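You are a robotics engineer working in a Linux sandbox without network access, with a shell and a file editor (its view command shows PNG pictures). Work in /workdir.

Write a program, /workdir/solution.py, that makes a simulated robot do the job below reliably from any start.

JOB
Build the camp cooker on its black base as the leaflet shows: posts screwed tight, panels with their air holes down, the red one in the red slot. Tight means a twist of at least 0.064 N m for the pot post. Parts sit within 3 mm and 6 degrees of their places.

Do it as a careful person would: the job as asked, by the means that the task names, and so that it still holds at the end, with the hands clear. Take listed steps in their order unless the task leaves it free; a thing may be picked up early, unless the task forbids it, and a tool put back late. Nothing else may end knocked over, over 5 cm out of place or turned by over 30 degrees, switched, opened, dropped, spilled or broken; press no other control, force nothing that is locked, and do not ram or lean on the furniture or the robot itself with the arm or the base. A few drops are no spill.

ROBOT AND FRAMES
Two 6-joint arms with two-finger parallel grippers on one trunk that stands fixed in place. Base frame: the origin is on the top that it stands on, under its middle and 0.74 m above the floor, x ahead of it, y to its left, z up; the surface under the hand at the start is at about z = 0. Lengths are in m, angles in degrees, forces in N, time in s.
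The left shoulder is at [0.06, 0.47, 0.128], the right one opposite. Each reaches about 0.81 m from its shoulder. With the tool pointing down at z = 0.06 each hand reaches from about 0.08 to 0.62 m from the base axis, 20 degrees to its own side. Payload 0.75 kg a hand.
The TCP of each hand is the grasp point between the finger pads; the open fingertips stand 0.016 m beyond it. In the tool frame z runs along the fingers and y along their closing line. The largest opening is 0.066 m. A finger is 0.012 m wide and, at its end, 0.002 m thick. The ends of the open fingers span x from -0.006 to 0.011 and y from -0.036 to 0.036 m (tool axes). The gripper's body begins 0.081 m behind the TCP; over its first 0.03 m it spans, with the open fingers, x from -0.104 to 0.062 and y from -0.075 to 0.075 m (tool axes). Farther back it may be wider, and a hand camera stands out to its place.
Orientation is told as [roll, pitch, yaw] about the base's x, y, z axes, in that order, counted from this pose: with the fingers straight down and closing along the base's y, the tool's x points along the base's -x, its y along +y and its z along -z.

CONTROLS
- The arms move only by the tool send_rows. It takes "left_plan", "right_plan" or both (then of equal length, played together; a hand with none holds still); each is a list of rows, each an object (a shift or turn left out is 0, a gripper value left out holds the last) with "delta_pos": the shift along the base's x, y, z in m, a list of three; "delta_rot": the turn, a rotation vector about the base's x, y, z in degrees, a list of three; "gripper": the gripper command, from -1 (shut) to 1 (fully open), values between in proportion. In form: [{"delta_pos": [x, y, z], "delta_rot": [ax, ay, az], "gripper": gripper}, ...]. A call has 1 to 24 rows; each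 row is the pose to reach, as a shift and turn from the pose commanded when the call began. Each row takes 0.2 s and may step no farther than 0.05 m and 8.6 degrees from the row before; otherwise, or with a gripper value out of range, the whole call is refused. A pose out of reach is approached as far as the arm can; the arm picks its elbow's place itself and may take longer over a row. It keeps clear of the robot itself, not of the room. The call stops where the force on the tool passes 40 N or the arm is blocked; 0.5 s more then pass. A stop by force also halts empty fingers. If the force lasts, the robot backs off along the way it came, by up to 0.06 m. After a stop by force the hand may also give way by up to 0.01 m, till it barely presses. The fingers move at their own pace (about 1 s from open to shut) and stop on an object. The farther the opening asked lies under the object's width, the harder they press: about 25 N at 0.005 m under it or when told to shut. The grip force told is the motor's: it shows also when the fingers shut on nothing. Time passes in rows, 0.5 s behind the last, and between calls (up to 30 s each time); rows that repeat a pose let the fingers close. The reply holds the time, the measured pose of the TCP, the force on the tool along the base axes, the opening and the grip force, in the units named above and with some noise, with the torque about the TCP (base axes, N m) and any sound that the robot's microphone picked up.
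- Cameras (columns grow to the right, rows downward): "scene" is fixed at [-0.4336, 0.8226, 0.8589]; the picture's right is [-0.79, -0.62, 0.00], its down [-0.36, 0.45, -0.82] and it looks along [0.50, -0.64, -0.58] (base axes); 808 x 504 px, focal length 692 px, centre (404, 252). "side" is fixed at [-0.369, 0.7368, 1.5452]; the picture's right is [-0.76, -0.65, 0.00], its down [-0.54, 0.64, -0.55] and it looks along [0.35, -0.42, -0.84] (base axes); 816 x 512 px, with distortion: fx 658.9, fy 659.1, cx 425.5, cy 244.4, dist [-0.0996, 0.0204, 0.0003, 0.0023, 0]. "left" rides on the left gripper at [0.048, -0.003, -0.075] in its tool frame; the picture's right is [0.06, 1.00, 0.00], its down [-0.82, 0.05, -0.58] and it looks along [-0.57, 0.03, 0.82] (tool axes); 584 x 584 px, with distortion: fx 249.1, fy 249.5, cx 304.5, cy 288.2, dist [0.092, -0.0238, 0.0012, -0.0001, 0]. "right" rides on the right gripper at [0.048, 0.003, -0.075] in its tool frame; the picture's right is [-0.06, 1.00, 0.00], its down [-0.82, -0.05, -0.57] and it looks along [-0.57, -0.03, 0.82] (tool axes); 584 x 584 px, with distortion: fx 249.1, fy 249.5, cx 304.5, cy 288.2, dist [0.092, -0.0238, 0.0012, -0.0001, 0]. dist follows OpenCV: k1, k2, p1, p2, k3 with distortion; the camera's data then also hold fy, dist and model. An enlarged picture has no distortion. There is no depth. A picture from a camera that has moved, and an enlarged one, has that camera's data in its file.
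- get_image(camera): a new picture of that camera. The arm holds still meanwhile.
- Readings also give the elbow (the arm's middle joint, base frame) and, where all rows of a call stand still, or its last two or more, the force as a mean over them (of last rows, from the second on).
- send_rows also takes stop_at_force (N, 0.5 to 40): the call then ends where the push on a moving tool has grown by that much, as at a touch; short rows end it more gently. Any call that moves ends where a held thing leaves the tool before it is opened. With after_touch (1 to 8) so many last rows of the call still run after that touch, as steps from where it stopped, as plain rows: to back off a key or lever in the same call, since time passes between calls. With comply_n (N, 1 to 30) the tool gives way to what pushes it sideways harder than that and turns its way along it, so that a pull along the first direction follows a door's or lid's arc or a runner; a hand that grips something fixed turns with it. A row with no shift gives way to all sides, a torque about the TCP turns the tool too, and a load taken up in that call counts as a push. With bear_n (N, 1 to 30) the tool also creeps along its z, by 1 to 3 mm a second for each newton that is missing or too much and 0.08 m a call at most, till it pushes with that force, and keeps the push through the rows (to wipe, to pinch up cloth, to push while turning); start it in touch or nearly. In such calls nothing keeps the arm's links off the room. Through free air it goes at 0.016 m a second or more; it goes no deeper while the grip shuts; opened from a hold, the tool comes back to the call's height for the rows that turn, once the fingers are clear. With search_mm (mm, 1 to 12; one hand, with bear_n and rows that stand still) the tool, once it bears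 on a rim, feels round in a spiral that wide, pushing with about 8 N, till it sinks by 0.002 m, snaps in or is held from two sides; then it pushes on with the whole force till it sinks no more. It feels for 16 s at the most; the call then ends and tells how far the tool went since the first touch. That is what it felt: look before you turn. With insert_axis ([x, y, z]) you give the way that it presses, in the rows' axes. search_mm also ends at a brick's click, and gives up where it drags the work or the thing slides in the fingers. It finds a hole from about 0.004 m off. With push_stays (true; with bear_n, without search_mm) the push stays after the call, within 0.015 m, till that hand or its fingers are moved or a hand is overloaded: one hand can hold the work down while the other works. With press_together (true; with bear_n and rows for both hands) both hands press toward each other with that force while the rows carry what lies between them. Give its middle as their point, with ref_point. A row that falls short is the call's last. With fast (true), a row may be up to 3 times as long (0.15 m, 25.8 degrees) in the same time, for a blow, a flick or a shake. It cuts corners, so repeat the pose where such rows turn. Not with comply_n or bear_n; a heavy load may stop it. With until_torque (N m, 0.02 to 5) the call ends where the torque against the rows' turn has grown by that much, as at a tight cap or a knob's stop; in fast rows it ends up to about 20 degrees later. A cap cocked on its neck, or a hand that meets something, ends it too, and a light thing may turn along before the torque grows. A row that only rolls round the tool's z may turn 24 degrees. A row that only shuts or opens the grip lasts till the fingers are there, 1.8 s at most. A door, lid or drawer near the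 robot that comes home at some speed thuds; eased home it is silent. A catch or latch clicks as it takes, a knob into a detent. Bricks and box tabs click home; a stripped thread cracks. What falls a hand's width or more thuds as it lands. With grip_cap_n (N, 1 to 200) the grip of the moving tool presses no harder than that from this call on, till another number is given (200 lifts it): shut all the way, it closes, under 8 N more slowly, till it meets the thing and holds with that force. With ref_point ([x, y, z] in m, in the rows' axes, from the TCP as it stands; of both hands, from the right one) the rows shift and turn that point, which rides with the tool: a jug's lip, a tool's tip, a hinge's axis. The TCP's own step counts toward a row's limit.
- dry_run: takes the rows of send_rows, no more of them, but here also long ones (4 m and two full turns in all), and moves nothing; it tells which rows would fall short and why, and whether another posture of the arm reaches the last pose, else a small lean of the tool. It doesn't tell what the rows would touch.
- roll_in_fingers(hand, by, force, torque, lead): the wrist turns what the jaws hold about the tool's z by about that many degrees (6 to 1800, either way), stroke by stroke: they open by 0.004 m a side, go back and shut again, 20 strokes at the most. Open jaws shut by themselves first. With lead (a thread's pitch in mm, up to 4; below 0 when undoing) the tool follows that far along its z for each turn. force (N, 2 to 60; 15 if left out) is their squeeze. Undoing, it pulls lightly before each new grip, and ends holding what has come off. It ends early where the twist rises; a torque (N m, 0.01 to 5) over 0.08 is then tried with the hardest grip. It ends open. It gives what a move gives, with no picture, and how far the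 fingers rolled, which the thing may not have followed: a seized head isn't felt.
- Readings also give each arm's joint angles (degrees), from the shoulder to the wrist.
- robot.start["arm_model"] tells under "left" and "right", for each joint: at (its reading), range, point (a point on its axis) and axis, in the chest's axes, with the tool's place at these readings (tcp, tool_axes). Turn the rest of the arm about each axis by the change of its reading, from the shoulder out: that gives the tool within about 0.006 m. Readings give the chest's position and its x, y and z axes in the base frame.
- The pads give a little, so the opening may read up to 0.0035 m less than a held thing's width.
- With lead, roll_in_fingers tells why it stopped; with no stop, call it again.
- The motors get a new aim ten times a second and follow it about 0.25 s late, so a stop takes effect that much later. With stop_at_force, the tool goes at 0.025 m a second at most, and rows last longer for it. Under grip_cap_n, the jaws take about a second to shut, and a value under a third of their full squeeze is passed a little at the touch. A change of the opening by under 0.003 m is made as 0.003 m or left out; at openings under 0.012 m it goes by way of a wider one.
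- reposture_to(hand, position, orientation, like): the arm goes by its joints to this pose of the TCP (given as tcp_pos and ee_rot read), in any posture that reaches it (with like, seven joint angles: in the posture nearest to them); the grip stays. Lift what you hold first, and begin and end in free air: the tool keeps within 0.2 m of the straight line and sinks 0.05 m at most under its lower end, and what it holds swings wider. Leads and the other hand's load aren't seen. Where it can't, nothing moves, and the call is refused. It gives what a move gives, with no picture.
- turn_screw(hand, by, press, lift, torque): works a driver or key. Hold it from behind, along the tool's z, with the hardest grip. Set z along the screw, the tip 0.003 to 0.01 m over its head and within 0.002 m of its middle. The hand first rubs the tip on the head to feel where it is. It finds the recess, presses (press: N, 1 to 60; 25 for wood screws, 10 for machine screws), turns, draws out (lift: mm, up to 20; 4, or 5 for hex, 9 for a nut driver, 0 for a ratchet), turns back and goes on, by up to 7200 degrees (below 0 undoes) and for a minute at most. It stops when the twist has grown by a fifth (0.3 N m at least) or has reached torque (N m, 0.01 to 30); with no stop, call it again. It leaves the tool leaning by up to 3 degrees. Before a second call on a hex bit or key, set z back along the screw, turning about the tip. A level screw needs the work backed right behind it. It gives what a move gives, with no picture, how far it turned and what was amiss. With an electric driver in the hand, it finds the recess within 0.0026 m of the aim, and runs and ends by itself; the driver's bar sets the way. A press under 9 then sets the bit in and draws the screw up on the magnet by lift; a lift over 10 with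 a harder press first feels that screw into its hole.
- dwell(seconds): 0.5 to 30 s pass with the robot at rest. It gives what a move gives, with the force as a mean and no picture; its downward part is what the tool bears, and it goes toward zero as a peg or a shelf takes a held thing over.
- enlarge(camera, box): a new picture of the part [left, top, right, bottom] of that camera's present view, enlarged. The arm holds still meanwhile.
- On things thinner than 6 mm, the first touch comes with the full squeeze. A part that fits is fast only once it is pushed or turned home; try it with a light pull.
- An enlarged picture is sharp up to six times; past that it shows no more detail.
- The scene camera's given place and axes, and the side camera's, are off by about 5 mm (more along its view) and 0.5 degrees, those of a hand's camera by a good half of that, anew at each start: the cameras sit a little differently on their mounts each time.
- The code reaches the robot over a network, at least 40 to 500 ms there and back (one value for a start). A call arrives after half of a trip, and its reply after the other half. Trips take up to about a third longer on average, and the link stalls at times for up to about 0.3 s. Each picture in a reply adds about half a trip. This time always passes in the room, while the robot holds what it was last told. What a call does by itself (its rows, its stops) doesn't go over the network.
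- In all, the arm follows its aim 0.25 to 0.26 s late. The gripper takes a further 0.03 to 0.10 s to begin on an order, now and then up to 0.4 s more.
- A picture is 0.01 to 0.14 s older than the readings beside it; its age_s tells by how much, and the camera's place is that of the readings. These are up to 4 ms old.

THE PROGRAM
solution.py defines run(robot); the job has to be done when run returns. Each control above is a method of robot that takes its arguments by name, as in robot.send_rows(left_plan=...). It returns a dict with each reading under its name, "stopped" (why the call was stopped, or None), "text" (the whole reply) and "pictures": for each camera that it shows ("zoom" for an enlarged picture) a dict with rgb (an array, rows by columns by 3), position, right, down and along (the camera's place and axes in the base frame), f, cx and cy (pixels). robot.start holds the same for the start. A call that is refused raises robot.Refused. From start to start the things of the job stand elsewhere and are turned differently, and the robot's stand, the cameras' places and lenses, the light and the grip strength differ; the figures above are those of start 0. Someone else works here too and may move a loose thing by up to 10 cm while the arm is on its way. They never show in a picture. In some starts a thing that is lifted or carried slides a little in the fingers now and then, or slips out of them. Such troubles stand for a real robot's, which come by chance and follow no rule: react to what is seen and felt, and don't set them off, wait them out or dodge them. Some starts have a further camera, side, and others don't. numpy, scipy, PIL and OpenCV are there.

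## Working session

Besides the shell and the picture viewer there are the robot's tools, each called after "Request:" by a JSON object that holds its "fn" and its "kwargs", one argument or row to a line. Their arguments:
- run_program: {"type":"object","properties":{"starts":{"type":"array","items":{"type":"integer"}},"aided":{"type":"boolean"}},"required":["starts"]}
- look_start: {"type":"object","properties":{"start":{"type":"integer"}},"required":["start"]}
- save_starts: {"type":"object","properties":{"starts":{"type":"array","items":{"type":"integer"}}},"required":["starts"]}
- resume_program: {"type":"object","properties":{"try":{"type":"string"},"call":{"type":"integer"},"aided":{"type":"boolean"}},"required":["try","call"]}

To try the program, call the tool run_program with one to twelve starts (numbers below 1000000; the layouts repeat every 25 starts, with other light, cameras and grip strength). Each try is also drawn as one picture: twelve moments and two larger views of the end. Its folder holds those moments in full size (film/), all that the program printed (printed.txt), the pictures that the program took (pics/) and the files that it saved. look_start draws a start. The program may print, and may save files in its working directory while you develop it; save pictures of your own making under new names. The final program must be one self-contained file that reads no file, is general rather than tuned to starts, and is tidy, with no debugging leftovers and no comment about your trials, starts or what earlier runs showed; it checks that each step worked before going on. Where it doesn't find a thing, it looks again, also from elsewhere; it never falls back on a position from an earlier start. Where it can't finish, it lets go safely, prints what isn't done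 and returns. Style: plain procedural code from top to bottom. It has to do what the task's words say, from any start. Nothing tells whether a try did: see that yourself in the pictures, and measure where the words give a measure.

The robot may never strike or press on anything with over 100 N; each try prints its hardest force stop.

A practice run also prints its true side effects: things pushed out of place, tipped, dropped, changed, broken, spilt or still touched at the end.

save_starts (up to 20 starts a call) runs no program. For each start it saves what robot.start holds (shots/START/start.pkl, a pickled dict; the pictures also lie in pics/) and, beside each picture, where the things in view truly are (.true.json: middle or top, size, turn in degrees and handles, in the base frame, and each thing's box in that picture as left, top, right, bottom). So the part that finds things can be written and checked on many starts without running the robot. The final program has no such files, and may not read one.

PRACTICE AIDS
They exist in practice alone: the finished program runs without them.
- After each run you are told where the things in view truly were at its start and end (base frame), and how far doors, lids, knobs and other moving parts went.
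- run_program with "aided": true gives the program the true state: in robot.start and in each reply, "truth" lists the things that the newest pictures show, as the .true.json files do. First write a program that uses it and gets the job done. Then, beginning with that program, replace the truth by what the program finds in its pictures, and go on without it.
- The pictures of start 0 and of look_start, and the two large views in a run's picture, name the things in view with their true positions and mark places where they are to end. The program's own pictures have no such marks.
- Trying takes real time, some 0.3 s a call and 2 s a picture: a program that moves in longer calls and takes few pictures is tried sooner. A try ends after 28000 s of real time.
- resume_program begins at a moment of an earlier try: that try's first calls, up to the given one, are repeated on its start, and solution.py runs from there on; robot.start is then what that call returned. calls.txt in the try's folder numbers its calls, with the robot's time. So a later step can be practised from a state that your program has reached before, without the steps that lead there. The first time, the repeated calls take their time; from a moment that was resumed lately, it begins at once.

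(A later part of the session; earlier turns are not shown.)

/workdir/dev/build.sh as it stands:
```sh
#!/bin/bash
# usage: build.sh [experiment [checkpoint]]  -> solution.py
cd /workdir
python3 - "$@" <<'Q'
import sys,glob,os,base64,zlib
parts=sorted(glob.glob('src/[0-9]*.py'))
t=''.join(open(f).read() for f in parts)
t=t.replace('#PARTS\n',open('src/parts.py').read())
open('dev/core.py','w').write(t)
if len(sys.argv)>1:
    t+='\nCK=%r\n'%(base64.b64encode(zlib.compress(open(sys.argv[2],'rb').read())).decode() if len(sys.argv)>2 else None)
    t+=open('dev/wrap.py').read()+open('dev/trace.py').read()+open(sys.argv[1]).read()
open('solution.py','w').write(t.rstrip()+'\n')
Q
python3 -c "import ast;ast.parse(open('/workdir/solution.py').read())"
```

```bash
cd /workdir && cat src/70_job.py
```

```text
# ---------------------------------------------------------------- the job

THREAD = 0.004
KIT = [RING, POT, LID, STOVE, PAN, COVER] + [POST] * 3 + [TALL_PANEL] * 5 + [RED_PANEL]
HOSTS = {"stove": "pan", "cover": "stove", "lid": "pot"}


def stud(angle):
    return spin(angle * DEG) @ shift(STUD_RADIUS, 0, PLATE + THREAD)


def slot(angle):
    return spin(angle * DEG) @ shift(SLOT_RADIUS, 0, PLATE) @ spin(90 * DEG)


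def start_up(robot):
    cell.robot, cell.base, cell.anchored, cell.views, cell.snags = robot, None, False, [], []
    cell.parts = [SimpleNamespace(thing=thing, pose=None, carrier=None, seat=None, plan=None, leeway=0)
                  for thing in KIT]
    cell.left, cell.right = cell.arms = [new_arm(robot.start, hand) for hand in ("left", "right")]
    take_reading(robot.start)
    for arm in cell.arms:
        arm.lens = make_view(arm, robot.start["pictures"][arm.hand])


def prepare(hand):
    """Calibrates an arm on the base and has it look its half of the mat over."""
    arm = getattr(cell, hand)
    take_turn(arm)
    calibrate_arm(arm)
    cell.views += survey(arm)


def find_parts():
    """Finds the loose parts; each post stands on a short peg, which stays behind in the mat."""
    for thing in {thing.name: thing for thing in KIT}.values():
        find(cell.views, thing)
    tips = [apply(part.pose, [0, 0, 0.01]) for part in cell.parts if part.thing is POST and part.pose is not None]
    cell.pegs = [(tip, tip, 0.003) for tip in tips]


def stopovers(part):
    """Where a part may rest on its way (base frame): a panel in an empty slot, a fallen post clear of all else."""
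    if has_fallen(part):
        axis, bars = np.linspace([0, 0, 0], [0, 0, POST.height], 15), obstacles(but=part) + cell.pegs
        spots = [shift(-0.1, y) @ spin(np.pi) @ LYING for y in np.arange(-0.28, 0.33, 0.02)]
        return [spot for spot in spots if clearances(apply(cell.base @ spot, axis) * [1, 1, 0], bars).min() > 0.016]
    taken = [other.seat for other in cell.parts if other.seat is not None]
    slots = [slot(angle) for angle in range(0, 360, 60) if part.thing.turns == 2]
    return [spot for spot in slots if all(norm((seat - spot)[:3, 3]) > 0.01 for seat in taken)]


def next_leg(part, seat, direct):
    """The direct plan; where there is none, or a cramped one for a fallen post, the best first leg to a stopover."""
    before, options = (part.pose, part.carrier), [(direct.cost, direct)] if direct else []
    for stopover in stopovers(part) if not direct or (has_fallen(part) and direct.cost > 6) else []:
        first = plan_move(part, stopover)
        part.pose, part.carrier = stopover, "base"
        second = first and plan_move(part, seat)
        part.pose, part.carrier = before
        options += [(first.cost + second.cost, first)] if second else []
    if not options:
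        raise Trouble("no hand can bring the %s to its seat" % part.thing.name)
    return min(options, key=lambda option: option[0])[1]


def let_go(arm):
    """Frees a hand after a mishap; what is still in its fingers is first stood back where it was taken."""
    for part in cell.parts:
        if part.carrier == arm.hand and arm.opening > EMPTY:
            if norm(gap(true_tool(arm), part.plan.gripped)[:3]) > 0.01:
                carry(arm, shift(z=0.03) @ part.plan.gripped)
                settle(arm, shift(z=0.03) @ part.plan.gripped)
            creep(arm, part.plan.gripped, learn=0)
            part.pose, part.carrier = part.plan.start, None
        elif part.carrier == arm.hand:
            part.pose, part.carrier = pose_of(part), None
    set_opening(arm, min(WIDEST, arm.opening + 0.016))
    carry(arm, aloft(arm, true_tool(arm)))


def recover(plan, part):
    """Lets go and finds the part again: at its seat, where it was taken, or wherever else it has got to."""
    arm, thing = plan.arm, part.thing
    let_go(arm)
    last = pose_of(part)
    place = min(cell.base @ plan.seat, plan.start, key=lambda place: norm((last - place)[:2, 3]))
    part.pose, part.carrier, views, pose = place, None, [], None
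    for _ in range(2 if norm((last - place)[:2, 3]) < 0.025 else 0):
        step_aside(arm, apply(place, [0, 0, thing.top]))
        pose = sight_standing(arm, thing, place, 8, views, 0.7)
    if pose is None:
        return look_for(part, last)
    part.pose = pose
    if floor_under(pose[:3, 3]) > MAT:
        sight_base(arm)
        part.pose, part.carrier = inv(cell.base) @ pose, "base"


def aim_at(part, seat, host):
    """Where a part is let go: it follows its host's real place most of the way; the red panel starts aslant."""
    if host is not None:
        return shift(*0.7 * apply(inv(cell.base) @ pose_of(host), [0, 0, host.thing.top])[:2]) @ seat
    if part.thing is RED_PANEL:
        return seat @ shift(z=0.008) @ frame(turn([6 * DEG, 0, 0])) @ shift(z=-0.004)
    return seat


def next_part(thing):
    """The loose part of this kind to seat next: one gripped before, or else the nearest; one that has fallen last."""
    loose = [part for part in cell.parts if part.thing is thing and part.seat is None]
    return min(loose, key=lambda part: (has_fallen(part), part.plan is None, np.inf if part.pose is None
                                        else norm(gap(pose_of(part), cell.base)[:2])))


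def seat_part(part, seat):
    """Brings a part to its seat (base frame). Where it does not go in, the part that is to take it is looked at too."""
    thing = part.thing
    host = next((other for other in cell.parts if other.thing.name == HOSTS.get(thing.name)), None)
    if part.pose is None:
        look_for(part)
    for part.leeway in thing.leeway + 0.2 * MM * np.arange(7):
        if has_fallen(part) and not has_fallen(next_part(thing)):
            return fit_part(thing, seat)
        direct = plan_move(part, aim_at(part, seat, host))
        plan = next_leg(part, aim_at(part, seat, host), direct)
        try:
            take(plan, part)
            put(plan, part)
            release(plan, part)
            is_seated(plan.arm, part, seat if plan is direct else plan.seat)
        except Trouble as trouble:
            print(trouble)
            cell.snags.append(plan.start @ plan.grip)
            recover(plan, part)
            if host is not None and part.carrier is None and not isinstance(trouble, Lost):
                inspect(host)
        if part.carrier == "base" and sits_well(part, seat) and (thing.turns != 2 or stand_panel(part, seat)):
            part.seat, cell.snags = seat, []
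            return
    raise Trouble("the %s would not stay in its seat" % thing.name)


def fit_part(thing, seat):
    seat_part(next_part(thing), seat)


def follow_guest(arm, part, guest):
    """Places a part by the one that sits on it and hides it from above. Tells whether that one showed."""
    pose = sight_standing(arm, guest.thing, pose_of(guest), 8, [], 0.7)
    if pose is not None:
        guest.pose = inv(cell.base) @ pose
        top = righted(frame(part.pose[:3, :3], guest.pose[:3, 3]), guest.pose[:3, 2])
        part.pose = top @ shift(z=part.seat[2, 3] - guest.seat[2, 3])
    return pose is not None


def inspect(part):
    """Looks at a fitted part again and puts it right if it has shifted. Tells whether it needed no touch."""
    part.thing = POT_BY_HANDLE if part.thing is POT else part.thing
    part.leeway = max(part.leeway + 0.2 * MM, 2.3 * MM)
    thing, seat, seated = part.thing, part.seat, False
    guests = [other for other in cell.parts
              if HOSTS.get(other.thing.name) == thing.name and other.seat is not None and other.carrier == "base"]
    if part.pose is None:
        part.pose, part.carrier = seat, "base"
    plan = plan_wedge(part, seat) if thing.turns == 2 else plan_move(part, seat)
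    if plan is None:
        raise Trouble("no hand can reach the %s" % thing.name)
    hover(plan, part, cell.base @ plan.seat)
    try:
        seated = is_seated(plan.arm, part, seat)
    except Lost:
        if not any(follow_guest(plan.arm, part, guest) for guest in guests):
            recover(plan, part)
    if seated and (thing.turns != 2 or stands_firm(part, seat, 2.8 * MM)):
        return True
    if thing.name in ("stove", "pot") and part.carrier == "base":
        plan.start = pose_of(part) if thing.turns == 1 else cell.base @ plan.seat
        slide(plan, part)
        for guest in guests:
            guest.pose = guest.seat
    elif not (seated and stand_panel(part, seat)):
        seat_part(part, seat)
    return False


def check_work(*names):
    """Inspects the parts of these kinds in turn, each till it is right, till a whole round needs no touch."""
    parts, untouched = [part for name in names for part in cell.parts if part.thing.name == name], 0
    for _ in range(8 * len(parts)):
        untouched, parts = (untouched + 1, parts[1:] + parts[:1]) if inspect(parts[0]) else (0, parts)
        if untouched == len(parts):
            return
    raise Trouble("the parts do not stay in their seats")


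def screw_post(angle):
    screw(next(part for part in cell.parts if part.seat is not None and np.allclose(part.seat, stud(angle))))


STEPS = [("calibrating the %s arm" % hand, prepare, hand) for hand in ("right", "left")]
STEPS += [("finding the parts", find_parts)]
STEPS += [("post at %d degrees" % angle, fit_part, POST, stud(angle)) for angle in (-120, 0, 120)]
STEPS += [("tightening the post at %d degrees" % angle, screw_post, angle) for angle in (-120, 0, 120)]
STEPS += [("pan", fit_part, PAN, shift(z=PLATE)),
          ("stove", fit_part, STOVE, shift(z=PLATE + 0.0024)),
          ("cover", fit_part, COVER, shift(z=PLATE + 0.0424)),
          ("checking the stove", check_work, "stove", "cover"),
          ("ring", fit_part, RING, shift(z=PLATE + 0.07))]
STEPS += [("tall panel at %d degrees" % angle, fit_part, TALL_PANEL, slot(angle)) for angle in (-60, -120, 0, 60, 120)]
STEPS += [("red panel", fit_part, RED_PANEL, slot(180)),
          ("standing the panels upright", check_work, "tall panel", "red panel"),
          ("pot", fit_part, POT, shift(z=PLATE + 0.074) @ spin(90 * DEG)),
          ("lid", fit_part, LID, shift(z=PLATE + 0.1368)),
          ("the last check", check_work, "pot", "lid", "tall panel", "red panel")]


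def attempt(name, action, *arguments):
    """Runs one step and tells whether it worked."""
    try:
        action(*arguments)
    except (Trouble, cell.robot.Refused) as trouble:
        print("%s: %s" % (name, trouble))
        return False
    return True


def run(robot):
    start_up(robot)
    steps, failures = list(STEPS), 0
    while steps and failures < 4:
        if attempt(*steps[0]):
            steps.pop(0)
            continue
        failures += 1
        for arm in cell.arms:
            attempt("letting go", let_go, arm)
    for arm in cell.arms:
        attempt("drawing the hand back", park, arm)
    print("Not done: %s." % ", ".join(step[0] for step in steps) if steps else "The cooker is built.")
```

```bash
cd /workdir && dev/build.sh && awk 'length>120{print FILENAME": "FNR": "length}' solution.py; wc -l solution.py; python3 -m pyflakes solution.py 2>&1 | head; cp solution.py keep/clean_059.py; cp -r src keep/src_059; ls runs | tail -30; ls dev tmp | head -80; nproc; df -h /workdir | tail -1
```

```text
1861 solution.py
python3.13: No module named pyflakes
048_start109
048_start113
049_start100
049_start101
049_start102
049_start105
049_start106
049_start107
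050_start101
050_start105
050_start108
050_start126
051_start337
051_start338
051_start339
051_start340
051_start341
051_start342
051_start343
051_start344
051_start345
051_start346
051_start347
051_start348
052_start341
053_start341
054_start341
056_start341
057_start341
058_start341
dev:
build.sh
core.py
droop.py
e1.py
e10.py
e11.py
e12.py
e13.py
e14.py
e15.py
e16.py
e17.py
e18.py
e19.py
e2.py
e3.py
e4.py
e5.py
e6.py
e7.py
e8.py
e9.py
fitarm.py
fitbase.py
fitbase2.py
fitbase3.py
fitfing.py
fits.py
geo.py
kin.py
off.py
peek.py
planchk.py
pr.sh
replay.py
sim.py
trace.py
vis0.py
wrap.py
x1.py
x2.py
x3.py
x5.py
x6.py
x7.py
x8.py
xlib.py

tmp:
a.py
a.txt
b.txt
basechk.py
basechk2.py
basex.pkl
before.py
body.py
cal.pkl
cal2.pkl
ck.pkl
cmd.py
cmd2.py
cmd3.py
cmp_0_1_2.txt
cmp_3_4_5.txt
cmp_6_7_8.txt
cmp_9_13_20.txt
cmpplans.py
cr.py
cr2.py
cr3.py
e1.py
e2.py
e3.py
e40.py
e41.py
e42.py
e43.py
e44.py
2
/dev/vda        252G   15G   67G  19% /
```

```bash
cd /workdir && cat dev/wrap.py dev/trace.py dev/x7.py dev/x3.py; cat dev/off.py dev/sim.py
```

```text
# ======== development wrapper
import pickle, time, os, traceback
np.set_printoptions(precision=2,suppress=True,linewidth=220)
S6=np.array([1e3,1e3,1e3,57.296,57.296,57.296])
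LOG=[]; TRUTH={}; NFIT=[0]; DEV=SimpleNamespace(draw=True,save=True,nview=0)
class Proxy:
    def __init__(s,r): s._r=r; s.start=r.start; s.Refused=r.Refused; s.n=0; s.truth=r.start.get('truth')
    def __getattr__(s,name):
        def f(**k):
            r=getattr(s._r,name)(**k); s.n+=1
            if r.get('truth') is not None: s.truth=r['truth']
            LOG.append(dict(n=s.n,name=name,args=k,r={a:b for a,b in r.items() if a!='pictures'}))
            ex=[t for t in r['text'].split('\n') if t.split(':')[0] not in r and 'times;' not in t and t!='taken']
            if ex or r['stopped']: print(f'   [{s.n} {name}]',r['stopped'],ex)
            return r
        return f
def truth(name,near=None):
    T=[t for t in cell.robot.truth or [] if name in t['name']]
    if near is not None: T=sorted(T,key=lambda t:norm(np.array(t['centre'])-near))[:1]
    return [(t['centre'],t['yaw'],t['tilt']) for t in T]
T0={}
def to_world(p):
    b=T0['cooker base'][0]; return apply(cell.base@inv(shift(b['centre'][0],b['centre'][1],MAT)@spin((b['yaw']+90)*DEG)),p)
def calib_report(arm):
    u=arm.unknowns; print(arm.hand,'base',untwist(cell.base)*S6,'stand',u[:6]*S6,'zero',u[6:12]/DEG,'sag',u[12:18]/DEG,'mount',u[18:]*S6)
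    R=np.array([untwist(inv(s.base)@inv(true_tool(arm,s.joints)@true_mount(arm))@cell.base)*S6 for s in arm.sightings])
    print('   n',len(R),'res rms',np.sqrt((R**2).mean(0)),'max',abs(R).max(0))
def packview(v): return dict(hand=v.arm.hand,joints=v.joints,opening=v.opening,dist=v.dist,fx=v.fx,fy=v.fy,cx=v.cx,cy=v.cy,tool=v.tool,camera=v.camera,id=v.id,parts=[(p.thing.name,pose_of(p)) for p in cell.parts])
VIEWS={}; FITS=[]
_mv=make_view
def make_view(arm,picture):
    v=_mv(arm,picture); DEV.nview+=1; v.id=DEV.nview; v.rgb=picture['rgb']; v.call=cell.robot.n; VIEWS[v.id]=dict(packview(v),call=v.call,truth=cell.robot.truth,base=cell.base)
    if DEV.save: cv2.imwrite(f'v{v.id:03d}.png',picture['rgb'][:,:,::-1])
    return v
def overlay(v,thing,pose,img=None,col=(0,255,0)):
    img=v.rgb[:,:,::-1].copy() if img is None else img; E=showing(v,thing,pose)
    if len(E):
        for u in edge_spots(v,pose,E)[0]: cv2.circle(img,(int(u[0]*16),int(u[1]*16)),18,col,-1,cv2.LINE_AA,4)
    return img
_fp=fit_pose
def fit_pose(views,thing,pose,doubt,reaches=(8,5,3,2),prior=None,pivot=np.eye(4)):
    f=_fp(views,thing,pose,doubt,reaches,prior,pivot); NFIT[0]+=1
    FITS.append(dict(n=NFIT[0],views=[packview(v) for v in views],pivot=pivot,thing=thing.name,pose0=pose,prior=prior,doubt=doubt,pose=f.pose,share=f.share,count=f.count))
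    if DEV.draw: print(f'      fit{NFIT[0]} c{cell.robot.n} v{[v.id for v in views]} {thing.name} share {f.share:.2f} n {f.count} at',f.pose[:3,3]*1e3,f'tilt {tilt_of(f.pose)/DEG:.1f} d',gap(pose if prior is None else prior,f.pose)*S6)
    return f
def dev_run(robot,body):
    t0=time.time(); c0=time.process_time()
    for t in robot.start.get('truth') or []: T0.setdefault(t['name'],[]).append(t)
    try: body(Proxy(robot))
    except Exception: traceback.print_exc(file=__import__('sys').stdout)
    print('real',round(time.time()-t0),'cpu',round(time.process_time()-c0))
    pickle.dump(dict(log=LOG,views=VIEWS,fits=FITS,extra=getattr(DEV,'extra',None),start={a:b for a,b in robot.start.items() if a!='pictures'}),open('log.pkl','wb'))
def checkpoint(name,**more):
    keep={k:v for k,v in vars(cell).items() if k not in('robot','reading','views')}
    for a in cell.arms: a.lens.rgb=None; a.lens.slopes={}; a.lens.image=np.zeros(a.lens.image.shape[:2]+(0,),np.float32)
    class P(pickle.Pickler):
        def persistent_id(s,o):
            if isinstance(o,SimpleNamespace) and hasattr(o,'edges') and hasattr(o,'hulls'): return o.name
    with open(f'ck_{name}.pkl','wb') as f: P(f).dump(dict(cell=keep,n=cell.robot.n,T0=T0,more=more,nview=DEV.nview))
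    print(f'## checkpoint {name} at call {cell.robot.n} clock {cell.reading["clock"]}')
def restore(robot):
    import base64,io,zlib
    class U(pickle.Unpickler):
        def persistent_load(s,n): return [t for t in globals().values() if isinstance(t,SimpleNamespace) and hasattr(t,'hulls') and t.name==n][0]
    d=U(io.BytesIO(zlib.decompress(base64.b64decode(CK)))).load()
    vars(cell).update(d['cell']); cell.robot=robot; robot.n=d['n']; T0.clear(); T0.update(d['T0']); DEV.nview=d['nview']; cell.snags=[]; old=[a.joints.copy() for a in cell.arms]; take_reading(robot.start)
    for p in cell.parts: p.leeway=getattr(p,'leeway',0.0015)
    for a,q in zip(cell.arms,old):
        if abs(a.joints-q).max()>0.5*DEG: a.lead=a.lead*0; a.bias=a.bias*0; a.aim=aim_for(a,a.joints)
    return d['more']
def state(arm,tag=''):
    T=true_tool(arm); print(f'  {tag} c{cell.robot.n} t{cell.reading["clock"]} {arm.hand} at',T[:3,3]*1e3,'open',round(arm.opening*1e3,1),'grip',cell.reading[arm.hand+'_finger_force'],'F',arm.force,'M',cell.reading[arm.hand+'_moment'])
# ---- whole-job tracing
import builtins
TR=open('trace.txt','w')
def print(*a,**k):
    k.pop('file',None); builtins.print(*a,**k,file=TR,flush=True)
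def say(*a): print(*a); builtins.print(*a)
def now(): return f'c{cell.robot.n} t{cell.reading["clock"]:.0f}'
def F(x): return '['+' '.join(f'{v:.1f}' for v in x)+']'
def err(arm,goal,p): return (gap(true_tool(arm)@shift(*p),goal@shift(*p))*S6)
def _wrap(name,after=None,before=None):
    f=globals()[name]
    def g(*a,**k):
        if before: before(*a,**k)
        r=f(*a,**k)
        if after: after(r,*a,**k)
        return r
    globals()[name]=g
def _moved(tag):
    def h(r,arm,goal,*a,**k):
        p=a[0] if tag=='settle' and a else PAD
        print(f'   {tag:6s} {now()} off',F(-err(arm,goal,p)),'z %.1f'%(true_tool(arm)[2,3]*1e3),'F',F(arm.force))
    return h
_wrap('creep',_moved('creep')); _wrap('settle',_moved('settle'))
_wrap('set_opening',lambda r,arm,w,**k: print(f'   grip   {now()} {w*1e3:.0f} -> {arm.opening*1e3:.1f} {cell.reading[arm.hand+"_finger_force"]}N'))
_wrap('roll_to',lambda r,arm,part,roll,*a,**k: print(f'   roll   {now()} to {roll/DEG:.0f} at {arm.joints[5]*arm.clockwise/DEG:.0f} off',F(-err(arm,screwing_grip(arm,part,arm.joints[5]*arm.clockwise),PAD)),f'open {arm.opening*1e3:.1f} F',F(arm.force),'Mz',cell.reading[arm.hand+'_moment'][2]))
_wrap('take',before=lambda plan,part: print(f' take {part.thing.name} {now()} {plan.arm.hand} cost {plan.cost:.1f} at',F(plan.start[:3,3]*1e3),'grip',F(apply(plan.grip,PAD)*1e3),f'lean {180-tilt_of(plan.grip)/DEG:.0f}'))
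_wrap('slide',before=lambda plan,part: say(f' slide {part.thing.name} {now()} {plan.arm.hand} cost {plan.cost:.1f} lean {180-tilt_of(plan.grip)/DEG:.0f}'))
_wrap('put',before=lambda plan,part: print(f' put {now()}',F(plan.seat[:3,3]*1e3)))
_wrap('release',before=lambda plan,part: print(f' release {now()}'))
_wrap('look_for',before=lambda part,last=None: say(f' look_for {part.thing.name} {now()}',None if last is None else F(last[:3,3]*1e3)),after=lambda r,part,last=None: say('   found',F(part.pose[:3,3]*1e3),f'tilt {tilt_of(part.pose)/DEG:.0f}'))
_wrap('off_seat',lambda r,thing,pose,seat: print(f'   off_seat beside {r[0]*1e3:.1f} above {r[1]*1e3:.1f} tilt {tilt_of(pose)/DEG:.1f}'))
_wrap('is_seated',lambda r,arm,part,seat: (print(f' seated {r} {now()}'),rel(part.thing,seat)))
_wrap('examine',lambda r,views,thing,pose,racked=False: print(f'   examine {thing.name} {racked} {r[0]:.2f}',F(r[1][:3,3]*1e3)))
NAMES={'pot post':POST,'priming pan':PAN,'red can stove':STOVE,'copper filler cover':COVER,'pot ring':RING,'tall windscreen panel':TALL_PANEL,'low windscreen panel':RED_PANEL,'blue brew pot':POT,'blue brew lid':LID}
def rel(name,seat):
    b=[t for t in cell.robot.truth or [] if t['name']=='cooker base']
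    if not b: return
    B=shift(*b[0]['centre'][:2],MAT)@spin((b[0]['yaw']+90)*DEG); T=[t for t in cell.robot.truth if getattr(NAMES.get(t['name']),'name',0)==name.name]
    if T:
        t=min(T,key=lambda t:norm(apply(inv(B),t['centre'])[:2]-seat[:2,3])); print('   TRUTH',name.name,F((apply(inv(B),t['centre'])-seat[:3,3]-[0,0,t['size'][2]/2])*1e3),'yaw',t['yaw'],'tilt',t['tilt'],'base',b[0]['centre'],b[0]['yaw'],'panels',[x['tilt'] for x in cell.robot.truth if 'panel' in x['name'] and x['foot_top_z'][0]>0.015])

_wrap('plan_wedge',lambda r,part,seat: print(f' plan_wedge {now()} {r.arm.hand} cost {r.cost:.1f} pad',F(apply(r.grip,PAD)*1e3),'axis',F(np.degrees(np.arcsin(r.grip[:2,2]))),'room',F(np.sort(clearances(apply(cell.base@r.seat@r.grip,hand_points(part.thing.clear)),obstacles(part)))[:2]*1e3)))
_wrap('stands_firm',lambda r,part,seat,w: print(f'   firm {r} {now()} lean %.1f yaw %.2f'%(apply(inv(seat)@part.pose,[0,0,part.thing.top])[1]*1e3,wrap(bearing(part.pose[:3,0])-bearing(seat[:3,0]),np.pi)/DEG)))
_wrap('recover',before=lambda plan,part: say(f' RECOVER {part.thing.name} {now()} {__import__("sys").exc_info()[1]!r} open {plan.arm.opening*1e3:.1f}'))
ALL=list(STEPS); _attempt=attempt; _run=run
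def attempt(name,action,*a):
    print('==',name,now())
    def act(*a):
        try: action(*a)
        except Exception as e: say('FAILED',name,now(),repr(e)); traceback.print_exc(file=TR); raise
    ok=_attempt(name,act,*a); k=[s[0] for s in ALL].index(name)+1 if name in [s[0] for s in ALL] else 0
    if ok and k==3 and any(p.pose is None for p in cell.parts): say('missing',[p.thing.name for p in cell.parts if p.pose is None])
    if ok and k>=3: checkpoint('%02d'%k,step=k)
    if ok and k==len(ALL): say('finished',now())
    return ok
def body(robot):
    if CK:
        m=restore(robot); k=m['step'] if 'step' in m else min(m['k']+3,len(ALL)-1); STEPS[:]=ALL[k:]; globals()['start_up']=lambda robot: None
    _run(robot)
def run(robot): dev_run(robot,body)
_take=take; DROPPED=[]; TAKEN=[]; WHICH=[]
def take(plan,part):
    _take(plan,part)
    if not WHICH: WHICH.append(int(abs(cell.base[0,3])*1e7)%3)
    if not any(p is part for p in TAKEN): TAKEN.append(part)
    if part.thing is POST and not DROPPED and len(TAKEN)>WHICH[0]:
        DROPPED.append(part); arm=plan.arm
        rng=np.random.default_rng(int(abs(cell.base[0,3])*1e7)+len(DROPPED))
        for _ in range(50):
            a=rng.uniform(0,2*np.pi); T=true_tool(arm); c=apply(T,PAD)
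            goal=shift(*c)@frame(turn(np.array([np.cos(a),np.sin(a),0])*19*DEG))@shift(*-c)@T
            if has_room(arm,solve_joints(arm,goal,arm.joints),16): break
        creep(arm,goal); set_opening(arm,0.04); take_reading(cell.robot.dwell(seconds=2))
        say('   DROP',now(),'toward',round(a/DEG-90))
        raise Lost('dropped')
_lf=look_for
def look_for(part,last=None):
    try: _lf(part,last)
    finally: say('   truth',[t for t in truth('pot post') if t[2]>3])
def body(robot):
    k=0
    if CK: m=restore(robot); k=m['step']; globals()['start_up']=lambda robot: None
    STEPS[:]=ALL[k:7]
    _run(robot)
ALL=list(STEPS); _attempt=attempt; _run=run
def attempt(name,action,*a):
    print('==',name,now())
    def act(*a):
        try: action(*a)
        except Exception as e: say('FAILED',name,now(),repr(e)); traceback.print_exc(file=TR); raise
    ok=_attempt(name,act,*a); k=[s[0] for s in ALL].index(name)+1 if name in [s[0] for s in ALL] else 0
    if ok and k==3 and any(p.pose is None for p in cell.parts): say('missing',[p.thing.name for p in cell.parts if p.pose is None])
    if ok and k>=3: checkpoint('%02d'%k,step=k)
    if ok and k==len(ALL): say('finished',now())
    return ok
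def body(robot):
    if CK:
        m=restore(robot); k=m['step'] if 'step' in m else min(m['k']+3,len(ALL)-1); STEPS[:]=ALL[k:]; globals()['start_up']=lambda robot: None
    _run(robot)
def run(robot): dev_run(robot,body)
import pickle,sys,numpy as np,cv2
sys.path.insert(0,'/workdir/dev'); sys.path.insert(0,'/workdir/tmp')
import core
from core import *
from mont import mont
np.set_printoptions(precision=2,suppress=True,linewidth=220)
S6=np.array([1e3,1e3,1e3,57.296,57.296,57.296])
cell.parts=[]
RUNS={}
def loadrun(run):
    if run not in RUNS: RUNS[run]=pickle.load(open(f'/workdir/runs/{run}/log.pkl','rb'))
    return RUNS[run]
def loadview(run,d):
    rgb=cv2.imread(f'/workdir/runs/{run}/v{d["id"]:03d}.png')[:,:,::-1].copy()
    v=SimpleNamespace(**d); v.rgb=rgb; v.image=cv2.GaussianBlur(rgb.astype(np.float32),(0,0),0.7); v.slopes={}
    v.arm=SimpleNamespace(hand=d['hand'],held=None); cell.base=RUNS[run]['views'][d['id']]['base'] if RUNS[run]['views'][d['id']]['base'] is not None else shift(.335,0,MAT)
    cell.parts=[SimpleNamespace(thing=THING(n),pose=p,carrier=None) for n,p in d.get('parts',[])]
    return v
def THING(n): return [t for t in vars(core).values() if isinstance(t,SimpleNamespace) and getattr(t,'name',0)==n][0]
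def dots(img,uv,col=(0,255,0),r=20):
    for u in uv:
        if np.all(np.abs(u)<3000): cv2.circle(img,(int(u[0]*16),int(u[1]*16)),r,col,-1,cv2.LINE_AA,4)
    return img
def overlay(v,thing,pose,img=None,col=(0,255,0)):
    img=v.rgb[:,:,::-1].copy() if img is None else img; E=showing(v,thing,pose)
    return dots(img,edge_spots(v,pose,E)[0],col) if len(E) else img
def sheet(ims,cols,scale,out='/workdir/tmp/m.png'):
    ims=[cv2.resize(i,None,fx=scale,fy=scale,interpolation=cv2.INTER_AREA) for i in ims]
    while len(ims)%cols: ims.append(ims[0]*0)
    cv2.imwrite(out,np.vstack([np.hstack(ims[i:i+cols]) for i in range(0,len(ims),cols)]))
from off import *
import io
def load(path):
    class U(pickle.Unpickler):
        def persistent_load(s,n): return THING(n)
    d=U(open('/workdir/runs/'+path,'rb')).load(); vars(cell).update(d['cell']); cell.snags=[]
    cell.pegs=getattr(cell,'pegs',[]); return d
PATH=[]
def fake_send(arm,path,learn=1.0,**k):
    PATH.extend((arm,q) for q in path); arm.joints=path[-1].copy(); return True
core.send_path=fake_send
def fake_open(arm,w,**k): arm.opening=w
core.set_opening=fake_open
def room(bars):
    out=[]
    for arm,q in PATH:
        T=true_tool(arm,q); P=apply(T,hand_points(arm.opening)); c=clearances(P,bars)[1:]
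        out.append((round(c.min()*1e3,1),int(c.argmin()),(T[:3,3]*1e3).round().tolist()))
    k=min(range(len(out)),key=lambda i:out[i][0]); n=len(out); PATH.clear(); return out[k],f'{k}/{n}'
```

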